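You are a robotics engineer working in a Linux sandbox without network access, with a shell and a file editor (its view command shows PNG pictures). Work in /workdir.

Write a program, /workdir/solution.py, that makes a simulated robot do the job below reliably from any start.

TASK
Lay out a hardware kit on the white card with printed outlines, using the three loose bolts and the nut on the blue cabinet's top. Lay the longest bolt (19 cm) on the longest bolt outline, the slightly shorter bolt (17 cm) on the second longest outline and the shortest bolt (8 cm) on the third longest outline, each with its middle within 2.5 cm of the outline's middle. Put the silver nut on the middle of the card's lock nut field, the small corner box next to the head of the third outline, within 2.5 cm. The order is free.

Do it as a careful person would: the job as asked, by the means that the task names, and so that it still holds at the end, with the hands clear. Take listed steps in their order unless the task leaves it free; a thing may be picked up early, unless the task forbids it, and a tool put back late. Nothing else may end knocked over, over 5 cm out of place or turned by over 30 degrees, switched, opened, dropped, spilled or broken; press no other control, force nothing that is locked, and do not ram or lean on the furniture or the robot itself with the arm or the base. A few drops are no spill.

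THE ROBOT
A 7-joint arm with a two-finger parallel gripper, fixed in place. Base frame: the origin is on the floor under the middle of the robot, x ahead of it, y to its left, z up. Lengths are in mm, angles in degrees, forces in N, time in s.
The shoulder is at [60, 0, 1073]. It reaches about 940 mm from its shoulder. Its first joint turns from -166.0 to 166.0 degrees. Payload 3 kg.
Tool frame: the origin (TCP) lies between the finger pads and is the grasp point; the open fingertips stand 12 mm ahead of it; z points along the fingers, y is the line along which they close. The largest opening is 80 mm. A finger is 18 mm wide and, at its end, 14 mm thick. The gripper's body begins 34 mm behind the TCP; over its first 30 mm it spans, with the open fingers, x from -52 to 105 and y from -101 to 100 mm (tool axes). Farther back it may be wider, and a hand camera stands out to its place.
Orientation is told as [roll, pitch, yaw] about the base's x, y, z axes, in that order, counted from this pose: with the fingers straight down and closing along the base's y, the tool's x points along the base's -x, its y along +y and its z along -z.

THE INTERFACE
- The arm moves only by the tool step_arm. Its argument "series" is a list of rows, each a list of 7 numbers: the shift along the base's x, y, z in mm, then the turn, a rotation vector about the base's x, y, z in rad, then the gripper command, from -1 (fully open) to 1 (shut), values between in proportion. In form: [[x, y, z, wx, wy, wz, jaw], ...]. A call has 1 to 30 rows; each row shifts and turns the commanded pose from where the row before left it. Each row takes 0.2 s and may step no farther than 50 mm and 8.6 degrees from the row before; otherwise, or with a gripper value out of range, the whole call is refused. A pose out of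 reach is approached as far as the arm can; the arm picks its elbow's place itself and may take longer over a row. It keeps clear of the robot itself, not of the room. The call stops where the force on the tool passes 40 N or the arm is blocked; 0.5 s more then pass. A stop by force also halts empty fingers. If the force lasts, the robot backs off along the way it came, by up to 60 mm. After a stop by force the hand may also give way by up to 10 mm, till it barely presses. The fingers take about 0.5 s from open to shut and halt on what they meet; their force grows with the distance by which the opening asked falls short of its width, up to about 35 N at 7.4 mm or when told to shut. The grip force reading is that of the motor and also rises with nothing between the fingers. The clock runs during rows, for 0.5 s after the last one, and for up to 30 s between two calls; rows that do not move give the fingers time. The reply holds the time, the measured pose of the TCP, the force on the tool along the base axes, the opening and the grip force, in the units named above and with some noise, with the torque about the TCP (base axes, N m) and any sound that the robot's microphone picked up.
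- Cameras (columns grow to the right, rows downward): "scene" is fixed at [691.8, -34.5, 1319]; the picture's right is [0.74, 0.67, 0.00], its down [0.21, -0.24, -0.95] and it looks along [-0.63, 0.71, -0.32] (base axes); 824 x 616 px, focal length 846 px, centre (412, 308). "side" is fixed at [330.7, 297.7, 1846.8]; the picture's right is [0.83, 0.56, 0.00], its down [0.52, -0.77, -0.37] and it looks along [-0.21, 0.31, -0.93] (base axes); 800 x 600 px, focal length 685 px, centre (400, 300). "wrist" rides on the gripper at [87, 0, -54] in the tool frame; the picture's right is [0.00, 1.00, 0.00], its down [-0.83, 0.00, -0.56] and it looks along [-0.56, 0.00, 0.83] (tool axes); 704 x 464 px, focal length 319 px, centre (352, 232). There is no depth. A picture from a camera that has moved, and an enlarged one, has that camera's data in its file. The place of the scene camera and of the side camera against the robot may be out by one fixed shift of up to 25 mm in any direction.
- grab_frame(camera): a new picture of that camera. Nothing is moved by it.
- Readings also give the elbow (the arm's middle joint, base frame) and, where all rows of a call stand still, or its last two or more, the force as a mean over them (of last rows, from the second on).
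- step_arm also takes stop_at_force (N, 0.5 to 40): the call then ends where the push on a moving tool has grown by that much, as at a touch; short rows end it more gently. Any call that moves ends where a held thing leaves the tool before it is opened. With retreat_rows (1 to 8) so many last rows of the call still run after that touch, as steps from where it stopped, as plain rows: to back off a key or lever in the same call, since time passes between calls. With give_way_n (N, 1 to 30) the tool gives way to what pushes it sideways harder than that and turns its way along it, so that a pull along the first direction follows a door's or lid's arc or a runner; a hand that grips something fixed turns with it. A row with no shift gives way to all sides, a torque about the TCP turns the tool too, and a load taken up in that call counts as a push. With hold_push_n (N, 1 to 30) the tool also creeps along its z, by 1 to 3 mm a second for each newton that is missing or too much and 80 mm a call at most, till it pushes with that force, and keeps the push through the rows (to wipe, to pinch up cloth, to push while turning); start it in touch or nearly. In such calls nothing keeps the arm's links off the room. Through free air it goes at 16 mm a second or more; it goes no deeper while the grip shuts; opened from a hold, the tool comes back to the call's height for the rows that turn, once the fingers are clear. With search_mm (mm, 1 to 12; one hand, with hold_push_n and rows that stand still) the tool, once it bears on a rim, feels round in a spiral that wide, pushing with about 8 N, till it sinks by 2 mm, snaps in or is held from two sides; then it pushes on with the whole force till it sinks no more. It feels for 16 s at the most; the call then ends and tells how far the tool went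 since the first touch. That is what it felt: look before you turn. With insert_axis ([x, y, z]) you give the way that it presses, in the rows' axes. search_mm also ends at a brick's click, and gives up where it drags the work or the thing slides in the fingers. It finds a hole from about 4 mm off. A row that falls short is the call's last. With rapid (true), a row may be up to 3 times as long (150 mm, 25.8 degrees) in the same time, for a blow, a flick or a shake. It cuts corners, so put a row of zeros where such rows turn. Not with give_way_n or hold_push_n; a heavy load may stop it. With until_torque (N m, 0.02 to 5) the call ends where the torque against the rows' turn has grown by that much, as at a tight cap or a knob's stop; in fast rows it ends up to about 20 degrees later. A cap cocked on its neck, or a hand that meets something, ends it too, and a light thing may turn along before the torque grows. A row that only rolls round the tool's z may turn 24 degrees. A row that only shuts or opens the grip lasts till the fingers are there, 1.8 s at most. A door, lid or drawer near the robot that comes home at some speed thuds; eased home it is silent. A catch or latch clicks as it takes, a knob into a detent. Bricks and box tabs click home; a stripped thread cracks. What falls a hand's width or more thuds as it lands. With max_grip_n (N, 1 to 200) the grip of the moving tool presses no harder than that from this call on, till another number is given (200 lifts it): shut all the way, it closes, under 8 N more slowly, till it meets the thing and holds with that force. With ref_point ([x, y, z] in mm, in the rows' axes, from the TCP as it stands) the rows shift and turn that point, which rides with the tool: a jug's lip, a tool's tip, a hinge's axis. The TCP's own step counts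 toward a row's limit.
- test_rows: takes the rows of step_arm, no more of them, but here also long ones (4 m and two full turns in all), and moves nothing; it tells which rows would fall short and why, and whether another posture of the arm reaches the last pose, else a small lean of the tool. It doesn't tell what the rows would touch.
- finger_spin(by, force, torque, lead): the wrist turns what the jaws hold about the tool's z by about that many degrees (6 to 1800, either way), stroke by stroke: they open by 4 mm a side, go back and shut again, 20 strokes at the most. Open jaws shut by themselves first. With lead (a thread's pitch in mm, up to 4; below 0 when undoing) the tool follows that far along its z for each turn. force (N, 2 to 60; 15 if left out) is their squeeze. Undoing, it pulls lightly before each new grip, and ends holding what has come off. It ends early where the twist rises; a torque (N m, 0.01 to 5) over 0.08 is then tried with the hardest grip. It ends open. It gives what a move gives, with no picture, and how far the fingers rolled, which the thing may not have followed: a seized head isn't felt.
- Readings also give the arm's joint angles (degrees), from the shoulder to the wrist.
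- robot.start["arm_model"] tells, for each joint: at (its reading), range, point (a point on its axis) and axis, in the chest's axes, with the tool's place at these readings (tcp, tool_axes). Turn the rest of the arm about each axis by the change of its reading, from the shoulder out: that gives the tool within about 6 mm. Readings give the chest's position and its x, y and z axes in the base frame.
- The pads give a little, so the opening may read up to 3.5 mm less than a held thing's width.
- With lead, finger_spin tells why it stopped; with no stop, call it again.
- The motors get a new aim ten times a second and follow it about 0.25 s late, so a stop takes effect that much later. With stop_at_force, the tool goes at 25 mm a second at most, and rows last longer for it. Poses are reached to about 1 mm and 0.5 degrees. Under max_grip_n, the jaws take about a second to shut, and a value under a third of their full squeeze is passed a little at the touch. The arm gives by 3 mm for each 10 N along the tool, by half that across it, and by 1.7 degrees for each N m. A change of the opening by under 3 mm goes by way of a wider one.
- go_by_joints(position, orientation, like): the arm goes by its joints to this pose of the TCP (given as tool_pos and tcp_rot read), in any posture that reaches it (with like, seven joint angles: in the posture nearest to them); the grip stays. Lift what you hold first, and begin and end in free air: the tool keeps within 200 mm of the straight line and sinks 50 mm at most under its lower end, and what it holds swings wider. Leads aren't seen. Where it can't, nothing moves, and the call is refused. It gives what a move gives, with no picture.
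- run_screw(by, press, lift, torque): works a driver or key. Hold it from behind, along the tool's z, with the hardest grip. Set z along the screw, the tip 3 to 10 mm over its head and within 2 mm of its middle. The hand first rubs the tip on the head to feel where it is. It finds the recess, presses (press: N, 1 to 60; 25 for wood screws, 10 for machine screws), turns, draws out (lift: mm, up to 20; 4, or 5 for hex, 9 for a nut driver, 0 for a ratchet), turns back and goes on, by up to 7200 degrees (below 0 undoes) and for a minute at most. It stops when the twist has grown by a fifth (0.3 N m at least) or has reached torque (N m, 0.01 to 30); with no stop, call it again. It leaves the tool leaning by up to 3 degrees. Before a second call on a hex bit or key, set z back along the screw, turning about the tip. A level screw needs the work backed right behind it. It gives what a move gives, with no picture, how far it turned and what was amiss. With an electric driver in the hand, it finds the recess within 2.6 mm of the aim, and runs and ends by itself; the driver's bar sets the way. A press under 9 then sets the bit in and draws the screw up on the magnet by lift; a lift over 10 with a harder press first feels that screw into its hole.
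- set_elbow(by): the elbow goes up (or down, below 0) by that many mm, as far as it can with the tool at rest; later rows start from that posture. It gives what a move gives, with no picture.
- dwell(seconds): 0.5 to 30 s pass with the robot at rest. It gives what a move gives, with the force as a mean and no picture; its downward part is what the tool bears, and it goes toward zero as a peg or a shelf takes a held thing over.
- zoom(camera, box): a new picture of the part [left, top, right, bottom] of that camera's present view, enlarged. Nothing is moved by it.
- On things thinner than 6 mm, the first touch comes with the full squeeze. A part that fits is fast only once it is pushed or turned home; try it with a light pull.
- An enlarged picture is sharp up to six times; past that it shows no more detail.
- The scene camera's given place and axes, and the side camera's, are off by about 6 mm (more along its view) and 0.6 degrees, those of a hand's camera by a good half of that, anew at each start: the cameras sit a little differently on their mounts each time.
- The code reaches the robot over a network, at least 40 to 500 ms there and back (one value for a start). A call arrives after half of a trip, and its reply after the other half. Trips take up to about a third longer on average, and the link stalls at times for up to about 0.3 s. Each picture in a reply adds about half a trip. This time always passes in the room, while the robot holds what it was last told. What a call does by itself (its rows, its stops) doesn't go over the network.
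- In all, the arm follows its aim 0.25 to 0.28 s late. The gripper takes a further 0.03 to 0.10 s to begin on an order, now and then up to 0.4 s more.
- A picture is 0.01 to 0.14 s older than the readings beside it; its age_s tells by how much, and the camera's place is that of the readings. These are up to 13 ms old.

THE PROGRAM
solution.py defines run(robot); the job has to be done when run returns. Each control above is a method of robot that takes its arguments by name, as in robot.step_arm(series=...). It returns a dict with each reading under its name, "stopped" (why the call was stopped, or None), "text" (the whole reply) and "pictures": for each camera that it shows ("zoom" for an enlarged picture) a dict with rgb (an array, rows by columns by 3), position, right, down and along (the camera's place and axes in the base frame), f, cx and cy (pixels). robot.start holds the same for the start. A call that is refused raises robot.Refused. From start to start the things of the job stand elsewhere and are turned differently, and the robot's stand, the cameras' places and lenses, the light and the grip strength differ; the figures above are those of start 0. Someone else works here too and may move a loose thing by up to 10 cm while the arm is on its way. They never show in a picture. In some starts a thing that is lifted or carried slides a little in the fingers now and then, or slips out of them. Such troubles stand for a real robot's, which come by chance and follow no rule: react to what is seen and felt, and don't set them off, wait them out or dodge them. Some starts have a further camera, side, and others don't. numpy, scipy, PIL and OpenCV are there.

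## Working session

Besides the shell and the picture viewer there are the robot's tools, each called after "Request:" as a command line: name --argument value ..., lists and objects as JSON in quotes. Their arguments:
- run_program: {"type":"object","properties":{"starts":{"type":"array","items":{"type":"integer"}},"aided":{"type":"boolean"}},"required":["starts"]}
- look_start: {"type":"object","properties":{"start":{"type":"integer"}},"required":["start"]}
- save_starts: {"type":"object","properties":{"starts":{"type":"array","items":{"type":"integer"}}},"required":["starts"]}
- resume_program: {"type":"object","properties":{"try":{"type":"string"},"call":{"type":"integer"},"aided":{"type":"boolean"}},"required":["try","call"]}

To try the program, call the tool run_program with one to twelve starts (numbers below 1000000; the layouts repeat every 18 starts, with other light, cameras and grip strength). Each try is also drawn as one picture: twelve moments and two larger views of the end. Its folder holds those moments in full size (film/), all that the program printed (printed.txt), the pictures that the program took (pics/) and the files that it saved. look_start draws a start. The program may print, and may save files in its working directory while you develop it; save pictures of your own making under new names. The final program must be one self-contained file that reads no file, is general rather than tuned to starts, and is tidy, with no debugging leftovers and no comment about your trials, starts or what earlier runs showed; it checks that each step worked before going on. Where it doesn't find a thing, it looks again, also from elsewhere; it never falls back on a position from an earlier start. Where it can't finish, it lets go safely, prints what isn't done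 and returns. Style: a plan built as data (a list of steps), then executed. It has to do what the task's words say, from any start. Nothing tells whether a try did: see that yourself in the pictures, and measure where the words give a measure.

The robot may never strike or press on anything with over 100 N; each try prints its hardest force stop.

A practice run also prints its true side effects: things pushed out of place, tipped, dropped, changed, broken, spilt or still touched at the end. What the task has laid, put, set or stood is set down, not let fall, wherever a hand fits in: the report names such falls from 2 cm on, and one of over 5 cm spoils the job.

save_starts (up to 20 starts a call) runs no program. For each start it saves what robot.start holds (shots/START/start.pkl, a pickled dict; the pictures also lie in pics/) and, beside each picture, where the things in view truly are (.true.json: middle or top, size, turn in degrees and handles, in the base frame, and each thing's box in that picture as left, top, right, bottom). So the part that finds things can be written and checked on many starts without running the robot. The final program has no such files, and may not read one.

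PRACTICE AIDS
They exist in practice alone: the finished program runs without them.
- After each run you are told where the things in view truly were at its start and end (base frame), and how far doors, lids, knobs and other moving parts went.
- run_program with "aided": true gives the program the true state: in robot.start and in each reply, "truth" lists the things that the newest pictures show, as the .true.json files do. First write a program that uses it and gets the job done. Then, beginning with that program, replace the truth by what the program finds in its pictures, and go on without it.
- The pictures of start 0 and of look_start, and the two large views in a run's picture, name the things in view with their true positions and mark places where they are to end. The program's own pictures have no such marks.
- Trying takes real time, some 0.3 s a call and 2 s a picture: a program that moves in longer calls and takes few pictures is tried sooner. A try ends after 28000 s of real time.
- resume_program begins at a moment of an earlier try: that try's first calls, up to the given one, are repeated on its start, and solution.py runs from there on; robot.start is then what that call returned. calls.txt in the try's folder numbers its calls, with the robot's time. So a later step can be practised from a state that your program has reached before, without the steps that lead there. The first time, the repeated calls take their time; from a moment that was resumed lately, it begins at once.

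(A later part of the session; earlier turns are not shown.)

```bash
        """Lowers the held part until it rests, then opens the fingers and lifts them clear."""
        arm, grasp = self.arm, self.held
        arm.move(pose.shifted([0, 0, 22]), step=10.0)
        arm.trim()
        below = pose.shifted([0, 0, -CARD_THICKNESS - 3])
        arm.feel(below, 4.0, 1.0, quick=12.0)
        self.check_hold()
        if arm.pose.position[2] > pose.position[2] + 2.5:
            arm.feel(below, 14.0, 1.0)      # a bolt that has tipped in the fingers comes level
            self.check_hold()
        if arm.pose.position[2] > pose.position[2] + 7:
            raise Trouble(f"something is under the {grasp.lying.part.name}")
        arm.grip(grasp.opening)
        self.held = None
        arm.move(arm.aim.backed_off(HOVER), step=15.0)

    def recover(self):
        """Gets the hand empty and clear; what it still holds is set down on the nearest free place."""
        arm = self.arm
        if self.held and arm.width < 0.4 * self.held.lying.part.shank:
            self.held = None
        if self.held:
            grasp, scene = self.held, self.scene
            arm.move(arm.aim.at(grasp.pose.position[2] + CARRY), step=10.0)
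            angle = grasp.lying.angle + arm.aim.yaw - grasp.pose.yaw
            places = sorted(scene.top.world(grid(TOP_HALF - 60, 20.0)).reshape(-1, 2),
                            key=lambda xy: np.linalg.norm(xy - arm.aim.position[:2]))
            for goal in (Lying(grasp.lying.part, xy, angle) for xy in places):
                if scene.ground(goal.along(np.linspace(-0.5, 0.5, 9) * goal.part.length), 30).max() > scene.top.z:
                    continue
                cost, pose = release_pose(grasp, goal, scene)
                if cost < 5 and scene.has_room_for(goal):
                    self.travel(pose.shifted([0, 0, CARRY]))
                    self.set_down(pose)
                    self.scene = scene.with_part(goal)
                    break
        elif self.scene and arm.aim.position[2] < self.scene.top.z + FINGER_REACH + HOVER:
            arm.move(arm.aim.backed_off(HOVER), step=15.0)

    # ---- the steps

    def check(self):
        """Looks at the card from above, and notes how far each part lies from its outline's middle."""
        for turn, height in ((0, 220), (0, 280), (60, 250), (-50, 250)):
            card, matches = self.look_at(self.scene.card.xy, turn, height)
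            unclear = [part for part, match in matches.items()
                       if not match.sure and self.scene.ground(match.lying.xy) > self.scene.top.z]
            if card and not unclear:
                break
        else:
            if not card:
                raise Trouble("the card isn't to be seen")
        self.misses = {part: misplacement(match.lying, self.scene.goal(part))
                       for part, match in matches.items() if match.sure}

    def is_laid(self, part, within=ON_TARGET):
        return self.misses.get(part, np.inf) < within

    def lay(self, part):
        """Takes a part to its outline, first nudging it clear if the hand has no room at it."""
        if self.is_laid(part):
            return
        self.misses.pop(part, None)
        for _ in range(5):
            plan = self.approach(part)
            if isinstance(plan, Grasp):
                break
            self.nudge(part, plan)
        else:
            raise Trouble(f"the {part.name} can't be nudged clear")
        self.pick(plan)
        self.set_down(self.carry_to_outline())
        self.check()
        if not self.is_laid(part):
            raise Trouble(f"the {part.name} doesn't lie on its outline")

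    def inspect(self):
        """The last look, with the hand clear; gives the parts that have to be laid again."""
        self.check()
        return [part for part in PARTS if not self.is_laid(part)]


def misplacement(lying, goal):
    """Distance of a part's middle from its goal or, if more, of a bolt's ends from the outline's axis."""
    askew = abs(np.sin(np.radians(lying.angle - goal.angle))) * lying.part.length / 2 * lying.part.is_bolt
    return max(float(np.linalg.norm(lying.xy - goal.xy)), askew)


@dataclass(frozen=True)
class Step:
    action: str             # a method of Job
    part: Part = None
    tries: int = 3

    def __str__(self):
        return f"{self.action} {self.part.name}" if self.part else self.action


PLAN = [Step("survey"), *(Step("lay", part, tries=7) for part in PARTS), Step("inspect")]


def execute(job, plan):
    """Works through the steps. A part that gives trouble is tried again after the others."""
    steps = list(plan)
    while steps:
        step = steps.pop(0)
        try:
            left = getattr(job, step.action)(*([step.part] if step.part else []))
            if left and step.tries > 1:
                steps += [*(Step("lay", part) for part in left), replace(step, tries=step.tries - 1)]
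        except Trouble as trouble:
            print(f"{step}: {trouble}")
            for _ in range(3):
                try:
                    job.recover()
                    break
                except Trouble as further:
                    print(f"recover: {further}")
            if step.tries > 1:
                steps.insert(len(steps) - 1 if step.part else 0, replace(step, tries=step.tries - 1))
            elif job.scene is None:
                return


def run(robot):
    job = Job(robot)
    execute(job, PLAN)
    for part in PARTS:
        if job.is_laid(part, TOLERANCE):
            print(f"done: the {part.name} lies on its outline, {job.misses[part]:.0f} mm off")
        else:
            print(f"NOT DONE: the {part.name} doesn't lie on its outline")
E
cat > dev_tail.py <<'E'


# ======== development only
import pickle, time as _time
_NAMES={LONGEST:'counted extra long bolt',SECOND:'counted long bolt',SHORTEST:'spare medium bolt',NUT:'counted lock nut'}
_log=open('dev.txt','w');_shots=[];_run=run
def _say(*a): print(*a,file=_log,flush=True)
class _Spy:
    def __init__(s,r): s.r=r;s.start=r.start;s.Refused=r.Refused;s.truth=None;s.job=None
    def grab_frame(s,**k):
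        f=s.r.grab_frame(**k);s.truth=f.get('truth');s.pic=f['pictures'][k['camera']];return f
    def step_arm(s,**k):
        r=s.r.step_arm(**k)
        _say('    step',r['time'],len(k['series']),k.get('stop_at_force',''),r['tool_pos'],r['tcp_rot'],'w',r['gripper_width'],'F',r['ft_force'],'j7',r['joint angles'][6],(r['stopped'] or '')[:70],*[l for l in r['text'].split('\n') if 'reach' in l or 'sound' in l or 'hear' in l])
        return r
def _wrap(name):
    f=getattr(Job,name)
    def g(s,*a,**k):
        d=[]
        for x in a:
            if isinstance(x,Part):d.append(x.name)
            if isinstance(x,Grasp):d.append(f'{x.pose.numbers.round(1)} open {x.opening} bite {x.bite:.1f} room {x.pose.room(s.scene.top):.0f} stretch {x.pose.stretch:.0f}')
            if isinstance(x,Nudge):d.append(f'{x.pose.numbers.round(1)} shift {x.shift.round()} room {x.pose.room(s.scene.top):.0f}')
            if isinstance(x,Pose):d.append(f'{x.numbers.round(1)} room {x.room(s.scene.top):.0f}')
        _say(name,*d)
        try: return f(s,*a,**k)
        except Trouble as t:
            _say('  TROUBLE in',name,t);raise
    setattr(Job,name,g)
for _n in ['survey','lay','search','nudge','pick','carry_to_outline','set_down','recover','check','inspect']:_wrap(_n)
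_look=Arm.look
def _l(s,held=None):
    v=_look(s,held);j=s.robot.job
    _shots.append(dict(pic=s.robot.pic,blinds=v.blinds,truth=s.robot.truth,held=held and held.name,time=s.reading['time'],mount=j.mount,
        scene=j.scene and dict(top=(j.scene.top.xy,j.scene.top.angle,j.scene.top.z),card=(j.scene.card.xy,j.scene.card.angle,j.scene.card.z),parts={p.name:(l.xy,l.angle) for p,l in j.scene.parts.items()})))
    return v
Arm.look=_l
_obs=Job.observe
def _o(s):
    t0=_time.process_time();card,matches=_obs(s);T={t['name']:t for t in s.robot.truth or []}
    o=f'  obs#{len(_shots)-1} {_time.process_time()-t0:.1f}s card '
    if card:
        t=T.get('next kit card');o+=str((card.xy-t['centre'][:2]).round(1)) if t else str(card.xy.round())
    for p,m in matches.items():
        t=T.get(_NAMES[p]);o+=f' | {p.name[:4]} '
        if t:
            e=Frame(np.array(t['centre'][:2]),t['yaw'],0).local(m.lying.xy);o+=f"e{e[0]:.1f},{e[1]:.1f},{wrapped(m.lying.angle-t['yaw']-180)*p.is_bolt:.0f}"
        else:o+=f'@{m.lying.xy.round()},{m.lying.angle:.0f}'
        o+=f" f{m.fill:.2f} s{m.seen:.2f}{' SURE' if m.sure else ''}"
    _say(o);return card,matches
Job.observe=_o
_init=Job.__init__
def _i(s,r): _init(s,r);r.job=s
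Job.__init__=_i
def run(robot):
    try:_run(_Spy(robot))
    finally: pickle.dump(_shots,open('shots.pkl','wb'))
E
./build.sh dev_tail.py
cat > t_plan.py <<'E'
from core import *
from util import *
import time
NAMES={LONGEST:'counted extra long bolt',SECOND:'counted long bolt',SHORTEST:'spare medium bolt',NUT:'counted lock nut'}
MISSING={1:(465.5,100),2:(465.5,100),8:(515.5,100),14:(515.5,150),15:(566,150),16:(465.5,150)}
def true_scene(s):
    T=truth(s);f=T['next card long bolt field'];yaw=f['yaw']+90
    card=Frame(Frame(np.array(f['top'][:2]),f['yaw'],963).world(-np.array(SECOND.field)),f['yaw'],963.)
    if s in MISSING:
        v=View.of(load(s)['pictures']['side']);c=spot_card(v) or spot_card(View.of(load(s)['pictures']['scene']));t=spot_top([v],c)
        uv=Frame(np.zeros(2),yaw,0).local(t.xy-c.xy+card.xy)-[101,0];uv=np.array([round((uv[0]-16)/50)*50+16,round(uv[1]/50)*50])
        c=Frame(np.zeros(2),yaw,0).world(uv)
    else:c=cabframe(s)[0]
    top=Frame(c+101.2*heading(yaw),yaw,960.)
    return Scene(top,card,{p:Lying(p,np.array(T[n]['centre'][:2]),T[n]['yaw']+180) for p,n in NAMES.items()})
if __name__=='__main__':
  for s in range(18):
    sc=true_scene(s);o=f'{s:2d}';t=time.time()
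    for p in PARTS:
        l=sc.parts[p];g=plan_grasp(l,sc)
        if g:
            c,r=release_pose(g,sc.goal(p),sc)
            o+=f' | y{g.pose.yaw-sc.top.angle:.0f}>{r.yaw-sc.top.angle:.0f} p{g.pose.pitch} r{g.pose.roll} o{g.opening:.0f} b{g.bite:.1f} rm{g.pose.room(sc.top):.0f}'
        else:
            n=plan_nudge(l,sc);o+=f' | NUDGE '+(f'y{n.pose.yaw-sc.top.angle:.0f} p{n.pose.pitch} z{n.pose.position[2]:.1f} d{np.linalg.norm(n.shift):.0f} rm{n.pose.room(sc.top):.0f}' if n else f'NONE {sc.top.local(l.xy)}')
        sc=sc.with_part(sc.goal(p))
    print(o,f'{time.time()-t:.0f}s')
E
python3 t_plan.py
```

```text
 0 | NUDGE y90 p-15 z982.3 d29 rm46 | y180>90 p0 r-3 o26 b4.8 rm79 | NUDGE NONE [ 81.94065633 225.5670632 ] | y0>0 p-8 r0 o36 b4.3 rm13 12s
 1 | y0>-90 p0 r-3 o26 b5.5 rm116 | y180>90 p0 r0 o26 b7.1 rm95 | NUDGE y-0 p-15 z978.6 d24 rm37 | y-0>-0 p0 r0 o36 b5.5 rm88 9s
 2 | y-0>-90 p0 r0 o26 b7.1 rm71 | y0>-90 p0 r0 o26 b7.1 rm44 | y90>-90 p0 r0 o24 b6.1 rm88 | y0>0 p0 r0 o36 b5.5 rm86 8s
 3 | y0>-90 p0 r0 o26 b7.1 rm66 | y-0>-90 p0 r0 o26 b7.1 rm180 | y90>-90 p0 r0 o24 b6.1 rm64 | y-15>-15 p0 r0 o36 b5.5 rm105 11s
 4 | y-0>-90 p-15 r0 o26 b4.9 rm73 | y0>-90 p0 r3 o26 b5.5 rm300 | y90>-90 p0 r-3 o24 b4.8 rm6 | y0>0 p-22 r0 o36 b2.3 rm18 5s
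 5 | y180>90 p0 r0 o26 b7.1 rm158 | y180>90 p0 r0 o26 b7.1 rm50 | y-90>90 p0 r-3 o24 b3.7 rm92 | y0>0 p0 r0 o36 b5.5 rm40 9s
 6 | y0>-90 p0 r0 o26 b7.1 rm47 | y0>-90 p0 r0 o26 b7.1 rm109 | y-90>90 p0 r-3 o24 b4.0 rm58 | y0>0 p0 r0 o36 b5.5 rm76 11s
 7 | NUDGE y90 p0 z982.7 d32 rm22 | y0>-90 p0 r0 o26 b7.1 rm48 | y90>-90 p0 r0 o24 b6.1 rm220 | y15>15 p0 r0 o36 b5.5 rm61 7s
 8 | y-0>-90 p0 r-3 o26 b5.2 rm170 | y0>-90 p0 r0 o26 b7.1 rm273 | y90>-90 p0 r0 o24 b6.1 rm60 | y-0>-0 p0 r0 o36 b5.5 rm21 8s
 9 | y-0>-90 p0 r0 o26 b7.1 rm197 | y0>-90 p0 r0 o26 b7.1 rm82 | y-90>90 p0 r-3 o24 b3.7 rm56 | y0>-0 p-15 r0 o36 b3.3 rm18 9s
10 | y180>90 p0 r0 o26 b7.1 rm44 | y180>90 p0 r0 o26 b7.1 rm50 | y90>-90 p0 r0 o24 b5.8 rm120 | y0>0 p0 r0 o36 b5.5 rm85 10s
11 | y180>90 p0 r0 o26 b7.1 rm104 | y180>90 p0 r0 o26 b7.1 rm28 | NUDGE y-0 p-22 z979.2 d25 rm46 | y0>0 p0 r0 o36 b5.5 rm22 7s
12 | y180>90 p0 r0 o26 b7.1 rm80 | y0>-90 p0 r0 o26 b7.1 rm224 | NUDGE y-0 p-8 z977.8 d23 rm31 | y-0>0 p-22 r0 o36 b2.3 rm17 7s
13 | y0>-90 p0 r0 o26 b7.1 rm121 | y180>90 p0 r0 o26 b7.1 rm170 | y90>-90 p0 r0 o24 b6.1 rm100 | y0>0 p0 r0 o36 b5.5 rm84 10s
14 | y180>90 p0 r0 o26 b7.1 rm100 | y180>90 p0 r-3 o26 b5.2 rm105 | y-90>90 p0 r-3 o24 b4.1 rm48 | y0>0 p0 r0 o36 b5.5 rm33 5s
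15 | y180>90 p0 r0 o26 b7.1 rm80 | y180>90 p0 r0 o26 b7.1 rm244 | y-90>90 p0 r-3 o24 b4.1 rm49 | y15>15 p0 r0 o36 b5.5 rm67 7s
16 | y180>90 p0 r0 o26 b7.1 rm83 | y180>90 p0 r0 o26 b7.1 rm113 | y90>-90 p0 r0 o24 b6.1 rm73 | y15>15 p0 r0 o36 b5.5 rm94 7s
17 | y180>90 p0 r0 o26 b7.1 rm135 | y180>90 p0 r0 o26 b7.1 rm113 | y-90>90 p0 r3 o24 b4.8 rm16 | y0>0 p0 r0 o36 b5.5 rm101 8s
```

```bash
cd /workdir && ls && wc -l src/* && cat src/00_head.py src/10_geometry.py src/20_card.py
```

```text
build.sh
core.py
dev.txt
dev_survey.py
dev_tail.py
m_scene0.png
m_scene1.png
m_side0.png
m_side1.png
m_wrist0.png
m_wrist1.png
mlib.py
o.png
pics
runs
shots
solution.py
src
start0
t_cal.py
t_card.py
t_ev.py
t_feat.py
t_parts.py
t_plan.py
t_stat.py
util.py
   83 src/00_head.py
  117 src/10_geometry.py
  191 src/20_card.py
  248 src/30_parts.py
  201 src/40_plan.py
   89 src/50_arm.py
  335 src/60_job.py
 1264 total
"""Lay three bolts and a lock nut on their printed outlines on the kit card.

The cabinet's top, the card and the parts are found in the hand camera's pictures.
Lengths are in mm, angles in degrees, forces in N; places are in the robot's base frame.
"""
from dataclasses import dataclass, replace
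from functools import cache, cached_property
from itertools import product

import cv2
import numpy as np
from scipy import ndimage
from scipy.optimize import least_squares, minimize
from scipy.spatial.transform import Rotation


@dataclass(frozen=True)
class Part:
    name: str
    length: float       # overall; the nut's width across its flats
    shank: float        # diameter; the nut's width across its flats
    head: float         # width across the corners
    height: float       # of its top when it lies flat
    field: tuple        # middle of its outline on the card

    @property
    def is_bolt(self):
        return self.length > 2 * self.head


LONGEST = Part("longest bolt", 188, 12, 21, 18, (-4.2, 65.4))
SECOND = Part("second longest bolt", 168, 12, 21, 18, (-15.4, 23.6))
SHORTEST = Part("shortest bolt", 81, 10, 18, 16, (-55.3, -16.4))
NUT = Part("lock nut", 19, 19, 22, 12, (-76.2, -61.2))
PARTS = (LONGEST, SECOND, SHORTEST, NUT)
HEAD_LENGTH = 7.5

# The card, from its middle: x along the text, y to the title. The printed heads lie towards -x.
CARD_HALF = np.array([119.0, 100.0])
CARD_THICKNESS = 3.0
CARD_TINT = 0.03        # how much greener and bluer than the mat it is, in log ratios
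PRINT_BOXES = [(-101, 52, 93, 79), (-101, 10, 70, 37), (-101, -29, -10, -4), (-101, -76, -52, -47),
               (18, -25, 86, 7), (-26, -80, 25, -35), (45, -75, 94, -41),
               (-91, 59, 90, 71), (-92, 18, 69, 30), (-90, -22, -14, -12),
               (-98, 55, -91, 76), (-100, 13, -92, 34), (-96, -26, -90, -8), (-8, -45, 8, -40)]
PRINT_THREADS = [(62, 59, 90, 71), (40, 18, 69, 30), (-40, -22, -14, -12), (-4, -75, 4, -45)]
PRINT_RINGS = [(-88, -61, 10), (-88, -61, 6), (-65, -61, 10), (-65, -61, 6),
               (52, -9, 8), (52, -9, 4), (69, -57, 12), (69, -57, 6)]

# The cabinet's top, from its middle: x to its back, y to its left.
TOP_HALF = np.array([228.3, 339.5])
RIM_WIDTH, RIM_HEIGHT = 8.0, 10.0
WALL_X = 233.0          # the wall behind it
CUPBOARD_Y = 420.0      # the side of the tall cupboard next to it

# Seeing.
PLAN_HEIGHT = 8.0       # over the mat, of the level on which pictures are searched for parts
MIN_FILL = 0.4          # least mean evidence in a part's outline
MIN_PRINT_MATCH = 0.3   # least correlation with the card's print

# The robot. The hand's points are in the tool frame.
SHOULDER = np.array([60.0, 0.0, 1073.0])
WRIST_RANGE = (240.0, 703.0)        # of the wrist's distance from the shoulder
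TWIST_RANGE = (-114.0, 204.0)       # of the hand's yaw against the arm's bearing
FULL_OPENING = 80.0
FINGER_WIDTH, FINGER_THICKNESS, FINGER_REACH = 18.0, 14.0, 12.2
FINGER_BLINDS = (((-2.5, 16), (-11, 13.5)), ((3, 30), (-45, -8)))   # spans outwards from the pad and along z
HAND = np.array([*product((-20, 20), np.linspace(-92, 92, 9), [-34]),              # body
                 *product((-22, 22), (-100.5, 104), [-44]), *product((-32, 32), (-100.5, 104), [-125]),
                 *product([-52], (-15, 15), (-44, -85)),                            # box on its back
                 *product([91], (-13, 0, 13), [-37]), *product([105], (-13, 13), [-58]),   # camera
                 *product([70], (-13, 13), [-51]), *product([84], (-13, 13), [-72]),
                 *product([88], [-45], (-128, -178)), *product([45], [-88], (-128, -178)),  # wrist
                 *product((-58, 58), [0], (-128, -290)), *product([0], (-58, 58), (-128, -290))], float)
STILL = [0.0] * 6

# Handling.
HOVER = 45.0            # distance from which the hand takes its last look at a part
CARRY = 38.0            # height at which a part is carried: just clear of the others and of the rim
MIN_ROOM = 5.0          # least distance of the hand from the wall and the cupboard
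MIN_BITE = 2.2          # least depth of the fingertips past a part's axis
ON_TARGET = 10.0        # a part farther than this from its outline's middle is laid again
TOLERANCE = 25.0        # what the task allows


# ---------------------------------------------------------------- geometry

def heading(angle):
    return np.array([np.cos(np.radians(angle)), np.sin(np.radians(angle))])


def bearing(vector):
    return float(np.degrees(np.arctan2(vector[1], vector[0])))


def wrapped(angle):
    return (angle + 180.0) % 360.0 - 180.0


def at_height(xy, z):
    xy = np.asarray(xy, float)
    return np.concatenate([xy, np.broadcast_to(z, xy.shape[:-1])[..., None]], axis=-1)


@dataclass(frozen=True, eq=False)
class Frame:
    """A level frame: its origin, the bearing of its x axis and its height."""
    xy: np.ndarray
    angle: float
    z: float

    @property
    def axes(self):
        return np.array([heading(self.angle), heading(self.angle + 90)])

    def world(self, local):
        return self.xy + np.asarray(local, float) @ self.axes

    def local(self, world):
        return (np.asarray(world, float)[..., :2] - self.xy) @ self.axes.T


@dataclass(frozen=True, eq=False)
class View:
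    """A picture with its camera. The rows of axes are its right, down and along."""
    rgb: np.ndarray
    position: np.ndarray
    axes: np.ndarray
    f: float
    centre: np.ndarray
    blinds: tuple = ()      # corners of the convex bodies, such as the fingers, that hide the scene

    @staticmethod
    def of(picture):
        return View(np.asarray(picture["rgb"], np.float32), np.array(picture["position"], float),
                    np.array([picture[key] for key in ("right", "down", "along")], float),
                    picture["f"], np.array([picture["cx"], picture["cy"]]) - 0.5)

    @cached_property
    def clear(self):
        mask = np.ones(self.rgb.shape[:2], np.float32)
        for corners in self.blinds:
            outline = np.clip(self.pixels(corners), -2e4, 2e4).astype(np.int32)
            cv2.fillConvexPoly(mask, cv2.convexHull(outline), 0)
        return mask

    @cached_property
    def whiteness(self):
        return self.rgb.min(axis=2)

    @cached_property
    def blueness(self):
        red, _, blue = cv2.split(blurred(self.rgb, 0.7))
        return (blue - red) / (blue + red + 20)

    def remounted(self, mount):
        """The view with its camera shifted (mount[:3]) and turned (mount[3:]) in its own axes."""
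        turn = Rotation.from_rotvec(mount[3:], degrees=True).as_matrix()
        return replace(self, position=self.position + mount[:3] @ self.axes, axes=turn.T @ self.axes)

    def pixels(self, points):
        seen = (points - self.position) @ self.axes.T
        return self.centre + self.f * seen[..., :2] / np.maximum(seen[..., 2:], 1e-3)

    def on_level(self, pixels, z):
        rays = at_height((pixels - self.centre) / self.f, 1.0) @ self.axes
        return self.position[:2] + rays[..., :2] * (z - self.position[2]) / rays[..., 2:]

    def sample(self, image, points):
        """The image's values at a 2-d array of points, and which of the points are in sight."""
        where = np.clip(self.pixels(points), -1e4, 1e4).astype(np.float32)
        values = cv2.remap(image, where, None, cv2.INTER_LINEAR, borderMode=cv2.BORDER_REPLICATE)
        return values, cv2.remap(self.clear, where, None, cv2.INTER_LINEAR) > 0.99

    def from_above(self, image, frame, half, step):
        """The image as a plan of the frame's level: columns along its x, rows along its y."""
        return self.sample(image, at_height(frame.world(grid(half, step)), frame.z))


def grid(half, step):
    counts = (np.asarray(half) / step).astype(int)
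    return np.stack(np.meshgrid(*[np.arange(-n, n + 1) * step for n in counts]), axis=-1)


def box_distance(points, half):
    """Distance of points from the edge of a centred box; below zero inside it."""
    return (np.abs(points) - half).max(axis=-1)


def blurred(image, sigma):
    return cv2.GaussianBlur(image.astype(np.float32), (0, 0), sigma)


def correlate(image, kernel):
    return cv2.filter2D(image.astype(np.float32), -1, kernel.astype(np.float32),
                        borderType=cv2.BORDER_CONSTANT)


def disc(diameter):
    return cv2.getStructuringElement(cv2.MORPH_ELLIPSE, (diameter, diameter))


# ---------------------------------------------------------------- the card and the cabinet's top

@cache
def printed_ink():
    """How much ink the card bears, from 0 to 1, as a plan with one pixel to the mm."""
    points = grid(CARD_HALF, 1.0)

    def from_box(x0, y0, x1, y1):
        return box_distance(points - [(x0 + x1) / 2, (y0 + y1) / 2], [(x1 - x0) / 2, (y1 - y0) / 2])
    lines = [np.abs(from_box(*box)) for box in PRINT_BOXES]
    lines += [np.abs(np.linalg.norm(points - [x, y], axis=-1) - r) for x, y, r in PRINT_RINGS]
    lines += [np.maximum(from_box(*box), 0) for box in PRINT_THREADS]
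    return np.exp(-np.min(lines, axis=0) ** 2 / 2).astype(np.float32)


def fine_lines(plan):
    """How much darker than its close surroundings each pixel of a plan is."""
    paper = cv2.morphologyEx(plan, cv2.MORPH_CLOSE, disc(7))
    return blurred((paper - plan) / (paper + 60), 1.5)


@cache
def printed_lines():
    return fine_lines(200 - 150 * printed_ink())[6:-6, 6:-6]


def print_match(view, card):
    """Correlation of the picture with the print that a card lying there would show."""
    plan, seen = view.from_above(view.whiteness, card, CARD_HALF - 6, 1.0)
    seen = ndimage.minimum_filter(seen, 7)
    if seen.mean() < 0.15:
        return 0.0
    shown, printed = (lines[seen] - lines[seen].mean() for lines in (fine_lines(plan), printed_lines()))
    return float(shown @ printed / (np.linalg.norm(shown) * np.linalg.norm(printed) + 1e-9))


def spot_card(view):
    """The card in any picture that shows all of it; its height follows from its size."""
    white = blurred(view.whiteness, 0.7)
    best, best_match = None, 0.15
    for level in range(60, 250, 20):
        contours, _ = cv2.findContours((white > level).astype(np.uint8), cv2.RETR_LIST, cv2.CHAIN_APPROX_NONE)
        for contour in contours:
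            if cv2.contourArea(contour) < 2000:
                continue
            patch = cv2.drawContours(np.zeros(white.shape, np.uint8), [contour], 0, 1, -1)
            patch = cv2.morphologyEx(patch, cv2.MORPH_OPEN, disc(11))
            if patch.sum() < 2000:
                continue
            hull = cv2.convexHull(cv2.findNonZero(patch))[:, 0].astype(float)
            outline = view.on_level(hull, view.position[2] - 500).astype(np.float32)
            middle, sides, angle = cv2.minAreaRect(outline)
            ratio = max(sides) / max(min(sides), 1)
            if abs(ratio - CARD_HALF[0] / CARD_HALF[1]) > 0.15 or cv2.contourArea(outline) < 0.85 * np.prod(sides):
                continue
            scale = np.sqrt(4 * CARD_HALF.prod() / np.prod(sides))
            xy = view.position[:2] + scale * (np.array(middle) - view.position[:2])
            for turn in (0, 180):
                card = Frame(xy, angle + turn + 90 * (sides[1] > sides[0]), view.position[2] - 500 * scale)
                match = print_match(view, card)
                if match > best_match:
                    best, best_match = card, match
    return best


def scan_for_card(view, card):
    """The place within 15 cm and 40 degrees of the card's last one at which its print fits best."""
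    half, reach = CARD_HALF - 6, 150
    best, best_score = card, 0.0
    kernel = printed_lines()[::2, ::2] - printed_lines().mean()
    for turn in np.arange(-40, 41, 2.0):
        turned = replace(card, angle=card.angle + turn)
        plan, seen = view.from_above(view.whiteness, turned, half + reach, 1.0)
        lines = (fine_lines(plan) * ndimage.minimum_filter(seen, 7))[::2, ::2]
        _, score, _, corner = cv2.minMaxLoc(cv2.matchTemplate(lines, kernel, cv2.TM_CCORR))
        if score > best_score:
            best, best_score = replace(turned, xy=turned.world(2 * np.array(corner) - reach)), score
    return best


def follow_card(view, card):
    """The card, moved or not, in a view that may show only a part of it; None if it isn't in sight."""
    for find in (lambda: card, lambda: spot_card(view), lambda: scan_for_card(view, card)):
        guess = find()
        if guess is None:
            continue

        def placed(q):
            return Frame(guess.xy + q[:2], guess.angle + q[2] / 2, card.z)

        fit = minimize(lambda q: -print_match(view, placed(q)), np.zeros(3), method="Nelder-Mead",
                       options=dict(initial_simplex=2 * np.eye(4, 3), xatol=0.2, fatol=0.01))
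        if -fit.fun > MIN_PRINT_MATCH:
            return placed(fit.x)
    return None


def edge_pixels(view, image, frame, half, side, reach, contrast, falling=True):
    """Pixels along one side (an outward unit vector) of a box where the image steps outwards."""
    side = np.array(side, float)
    along = side[::-1]
    offsets = np.arange(-reach, reach + 0.1, 0.25)
    stations = np.linspace(-0.92, 0.92, 50)[:, None] * along * half + side * half
    points = at_height(frame.world(stations[:, None] + offsets[:, None] * side), frame.z)
    profile, seen = view.sample(image, points)
    step = ndimage.gaussian_filter1d(profile, 4, axis=1, order=1) * (-10 if falling else 10)
    rows, peak = np.arange(len(step)), step.argmax(axis=1)
    good = seen.all(axis=1) & (step[rows, peak] > contrast) & (peak > 0) & (peak < len(offsets) - 1)
    return view.pixels(points[rows, peak][good])


SIDES = ((1, 0), (-1, 0), (0, 1), (0, -1))


def card_edges(view, card, reach):
    white = view.whiteness
    return [edge_pixels(view, white, card, CARD_HALF, side, reach, 25) for side in SIDES]


def edge_errors(view, edges, frame, half):
    return np.concatenate([frame.local(view.on_level(pixels, frame.z)) @ side - half @ np.abs(side)
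                           for pixels, side in zip(edges, SIDES)])


def calibrate(views, cards):
    """The hand camera's mounting error and the card, from several views of the card lying still.

    Also gives the worst view's median misfit.
    """
    edges = [card_edges(view, card, 8) for view, card in zip(views, cards)]

    def misfits(q):
        card = Frame(q[6:8], q[8], q[9])
        return [edge_errors(view.remounted(q[:6]), found, card, CARD_HALF + q[10])
                for view, found in zip(views, edges)]

    def residuals(q):
        return np.concatenate([*misfits(q), q[:3] / 8, q[3:6] / 0.8, q[10:] * 2])

    first = cards[0]
    q = least_squares(residuals, [0] * 6 + [*first.xy, first.angle, first.z, 0], loss="soft_l1", f_scale=0.3).x
    worst = max(np.median(np.abs(errors)) if len(errors) else np.inf for errors in misfits(q))
    return q[:6], Frame(q[6:8], q[8], q[9]), worst


def spot_top(views, card):
    """The cabinet's top: a blue rim of the known size round a dark mat, with the card inside it."""
    step, half = 5.0, np.array([700.0, 700.0])
    level = Frame(card.xy, bearing(card.xy), card.z - CARD_THICKNESS + RIM_HEIGHT)
    blue, dark = 0.0, 0.0
    for view in views:
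        plan, seen = view.from_above(blurred(view.blueness, 1.0), level, half, step)
        blue = blue + np.clip(plan - ndimage.grey_opening(plan, 9), 0, 0.2) / 0.2 * seen
        plan, seen = view.from_above(view.whiteness, level, half, step)
        dark = dark + np.where(plan < 110, 1.0, -1.0) * seen
    cells = grid([430, 430], step)
    best, best_score = None, 0.15
    for turn in np.arange(-75, 75.1, 1.5):
        turned = Frame(np.zeros(2), turn, 0.0)
        distance = box_distance(turned.local(cells), TOP_HALF)
        rim = np.exp(-((distance + RIM_WIDTH / 2) / 6) ** 2)
        mat = (distance < -20) & (distance > -60)
        score = (correlate(blue, rim / rim.sum()) + 0.3 * correlate(dark, mat / mat.sum())) / len(views)
        score[box_distance(turned.local(grid(half, step)), TOP_HALF - 80) > 0] = 0
        peak = np.unravel_index(score.argmax(), score.shape)
        if score[peak] > best_score:
            best_score = score[peak]
            best = Frame(level.world(grid(half, step)[peak]), level.angle + turn, card.z - CARD_THICKNESS)
    return best


def fit_top(views, top):
    """The top, fitted to that edge of each rim's upper face which is turned away from the camera."""
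    rim = replace(top, z=top.z + RIM_HEIGHT)
    found = []
    for view in views:
        blue = view.blueness
        for side in SIDES:
            outer = rim.local(view.position) @ side < TOP_HALF @ np.abs(side)
            half = TOP_HALF if outer else TOP_HALF - RIM_WIDTH
            pixels = edge_pixels(view, blue, rim, half, side, 10, 0.04, falling=outer)
            found.append((view.on_level(pixels, rim.z), np.array(side), half @ np.abs(side)))

    def residuals(q):
        frame = Frame(q[:2], q[2], rim.z)
        return np.concatenate([frame.local(points) @ side - edge for points, side, edge in found])

    q = least_squares(residuals, [*top.xy, top.angle], loss="cauchy").x
    return Frame(q[:2], q[2], top.z), int((np.abs(residuals(q)) < 2.5).sum())
```

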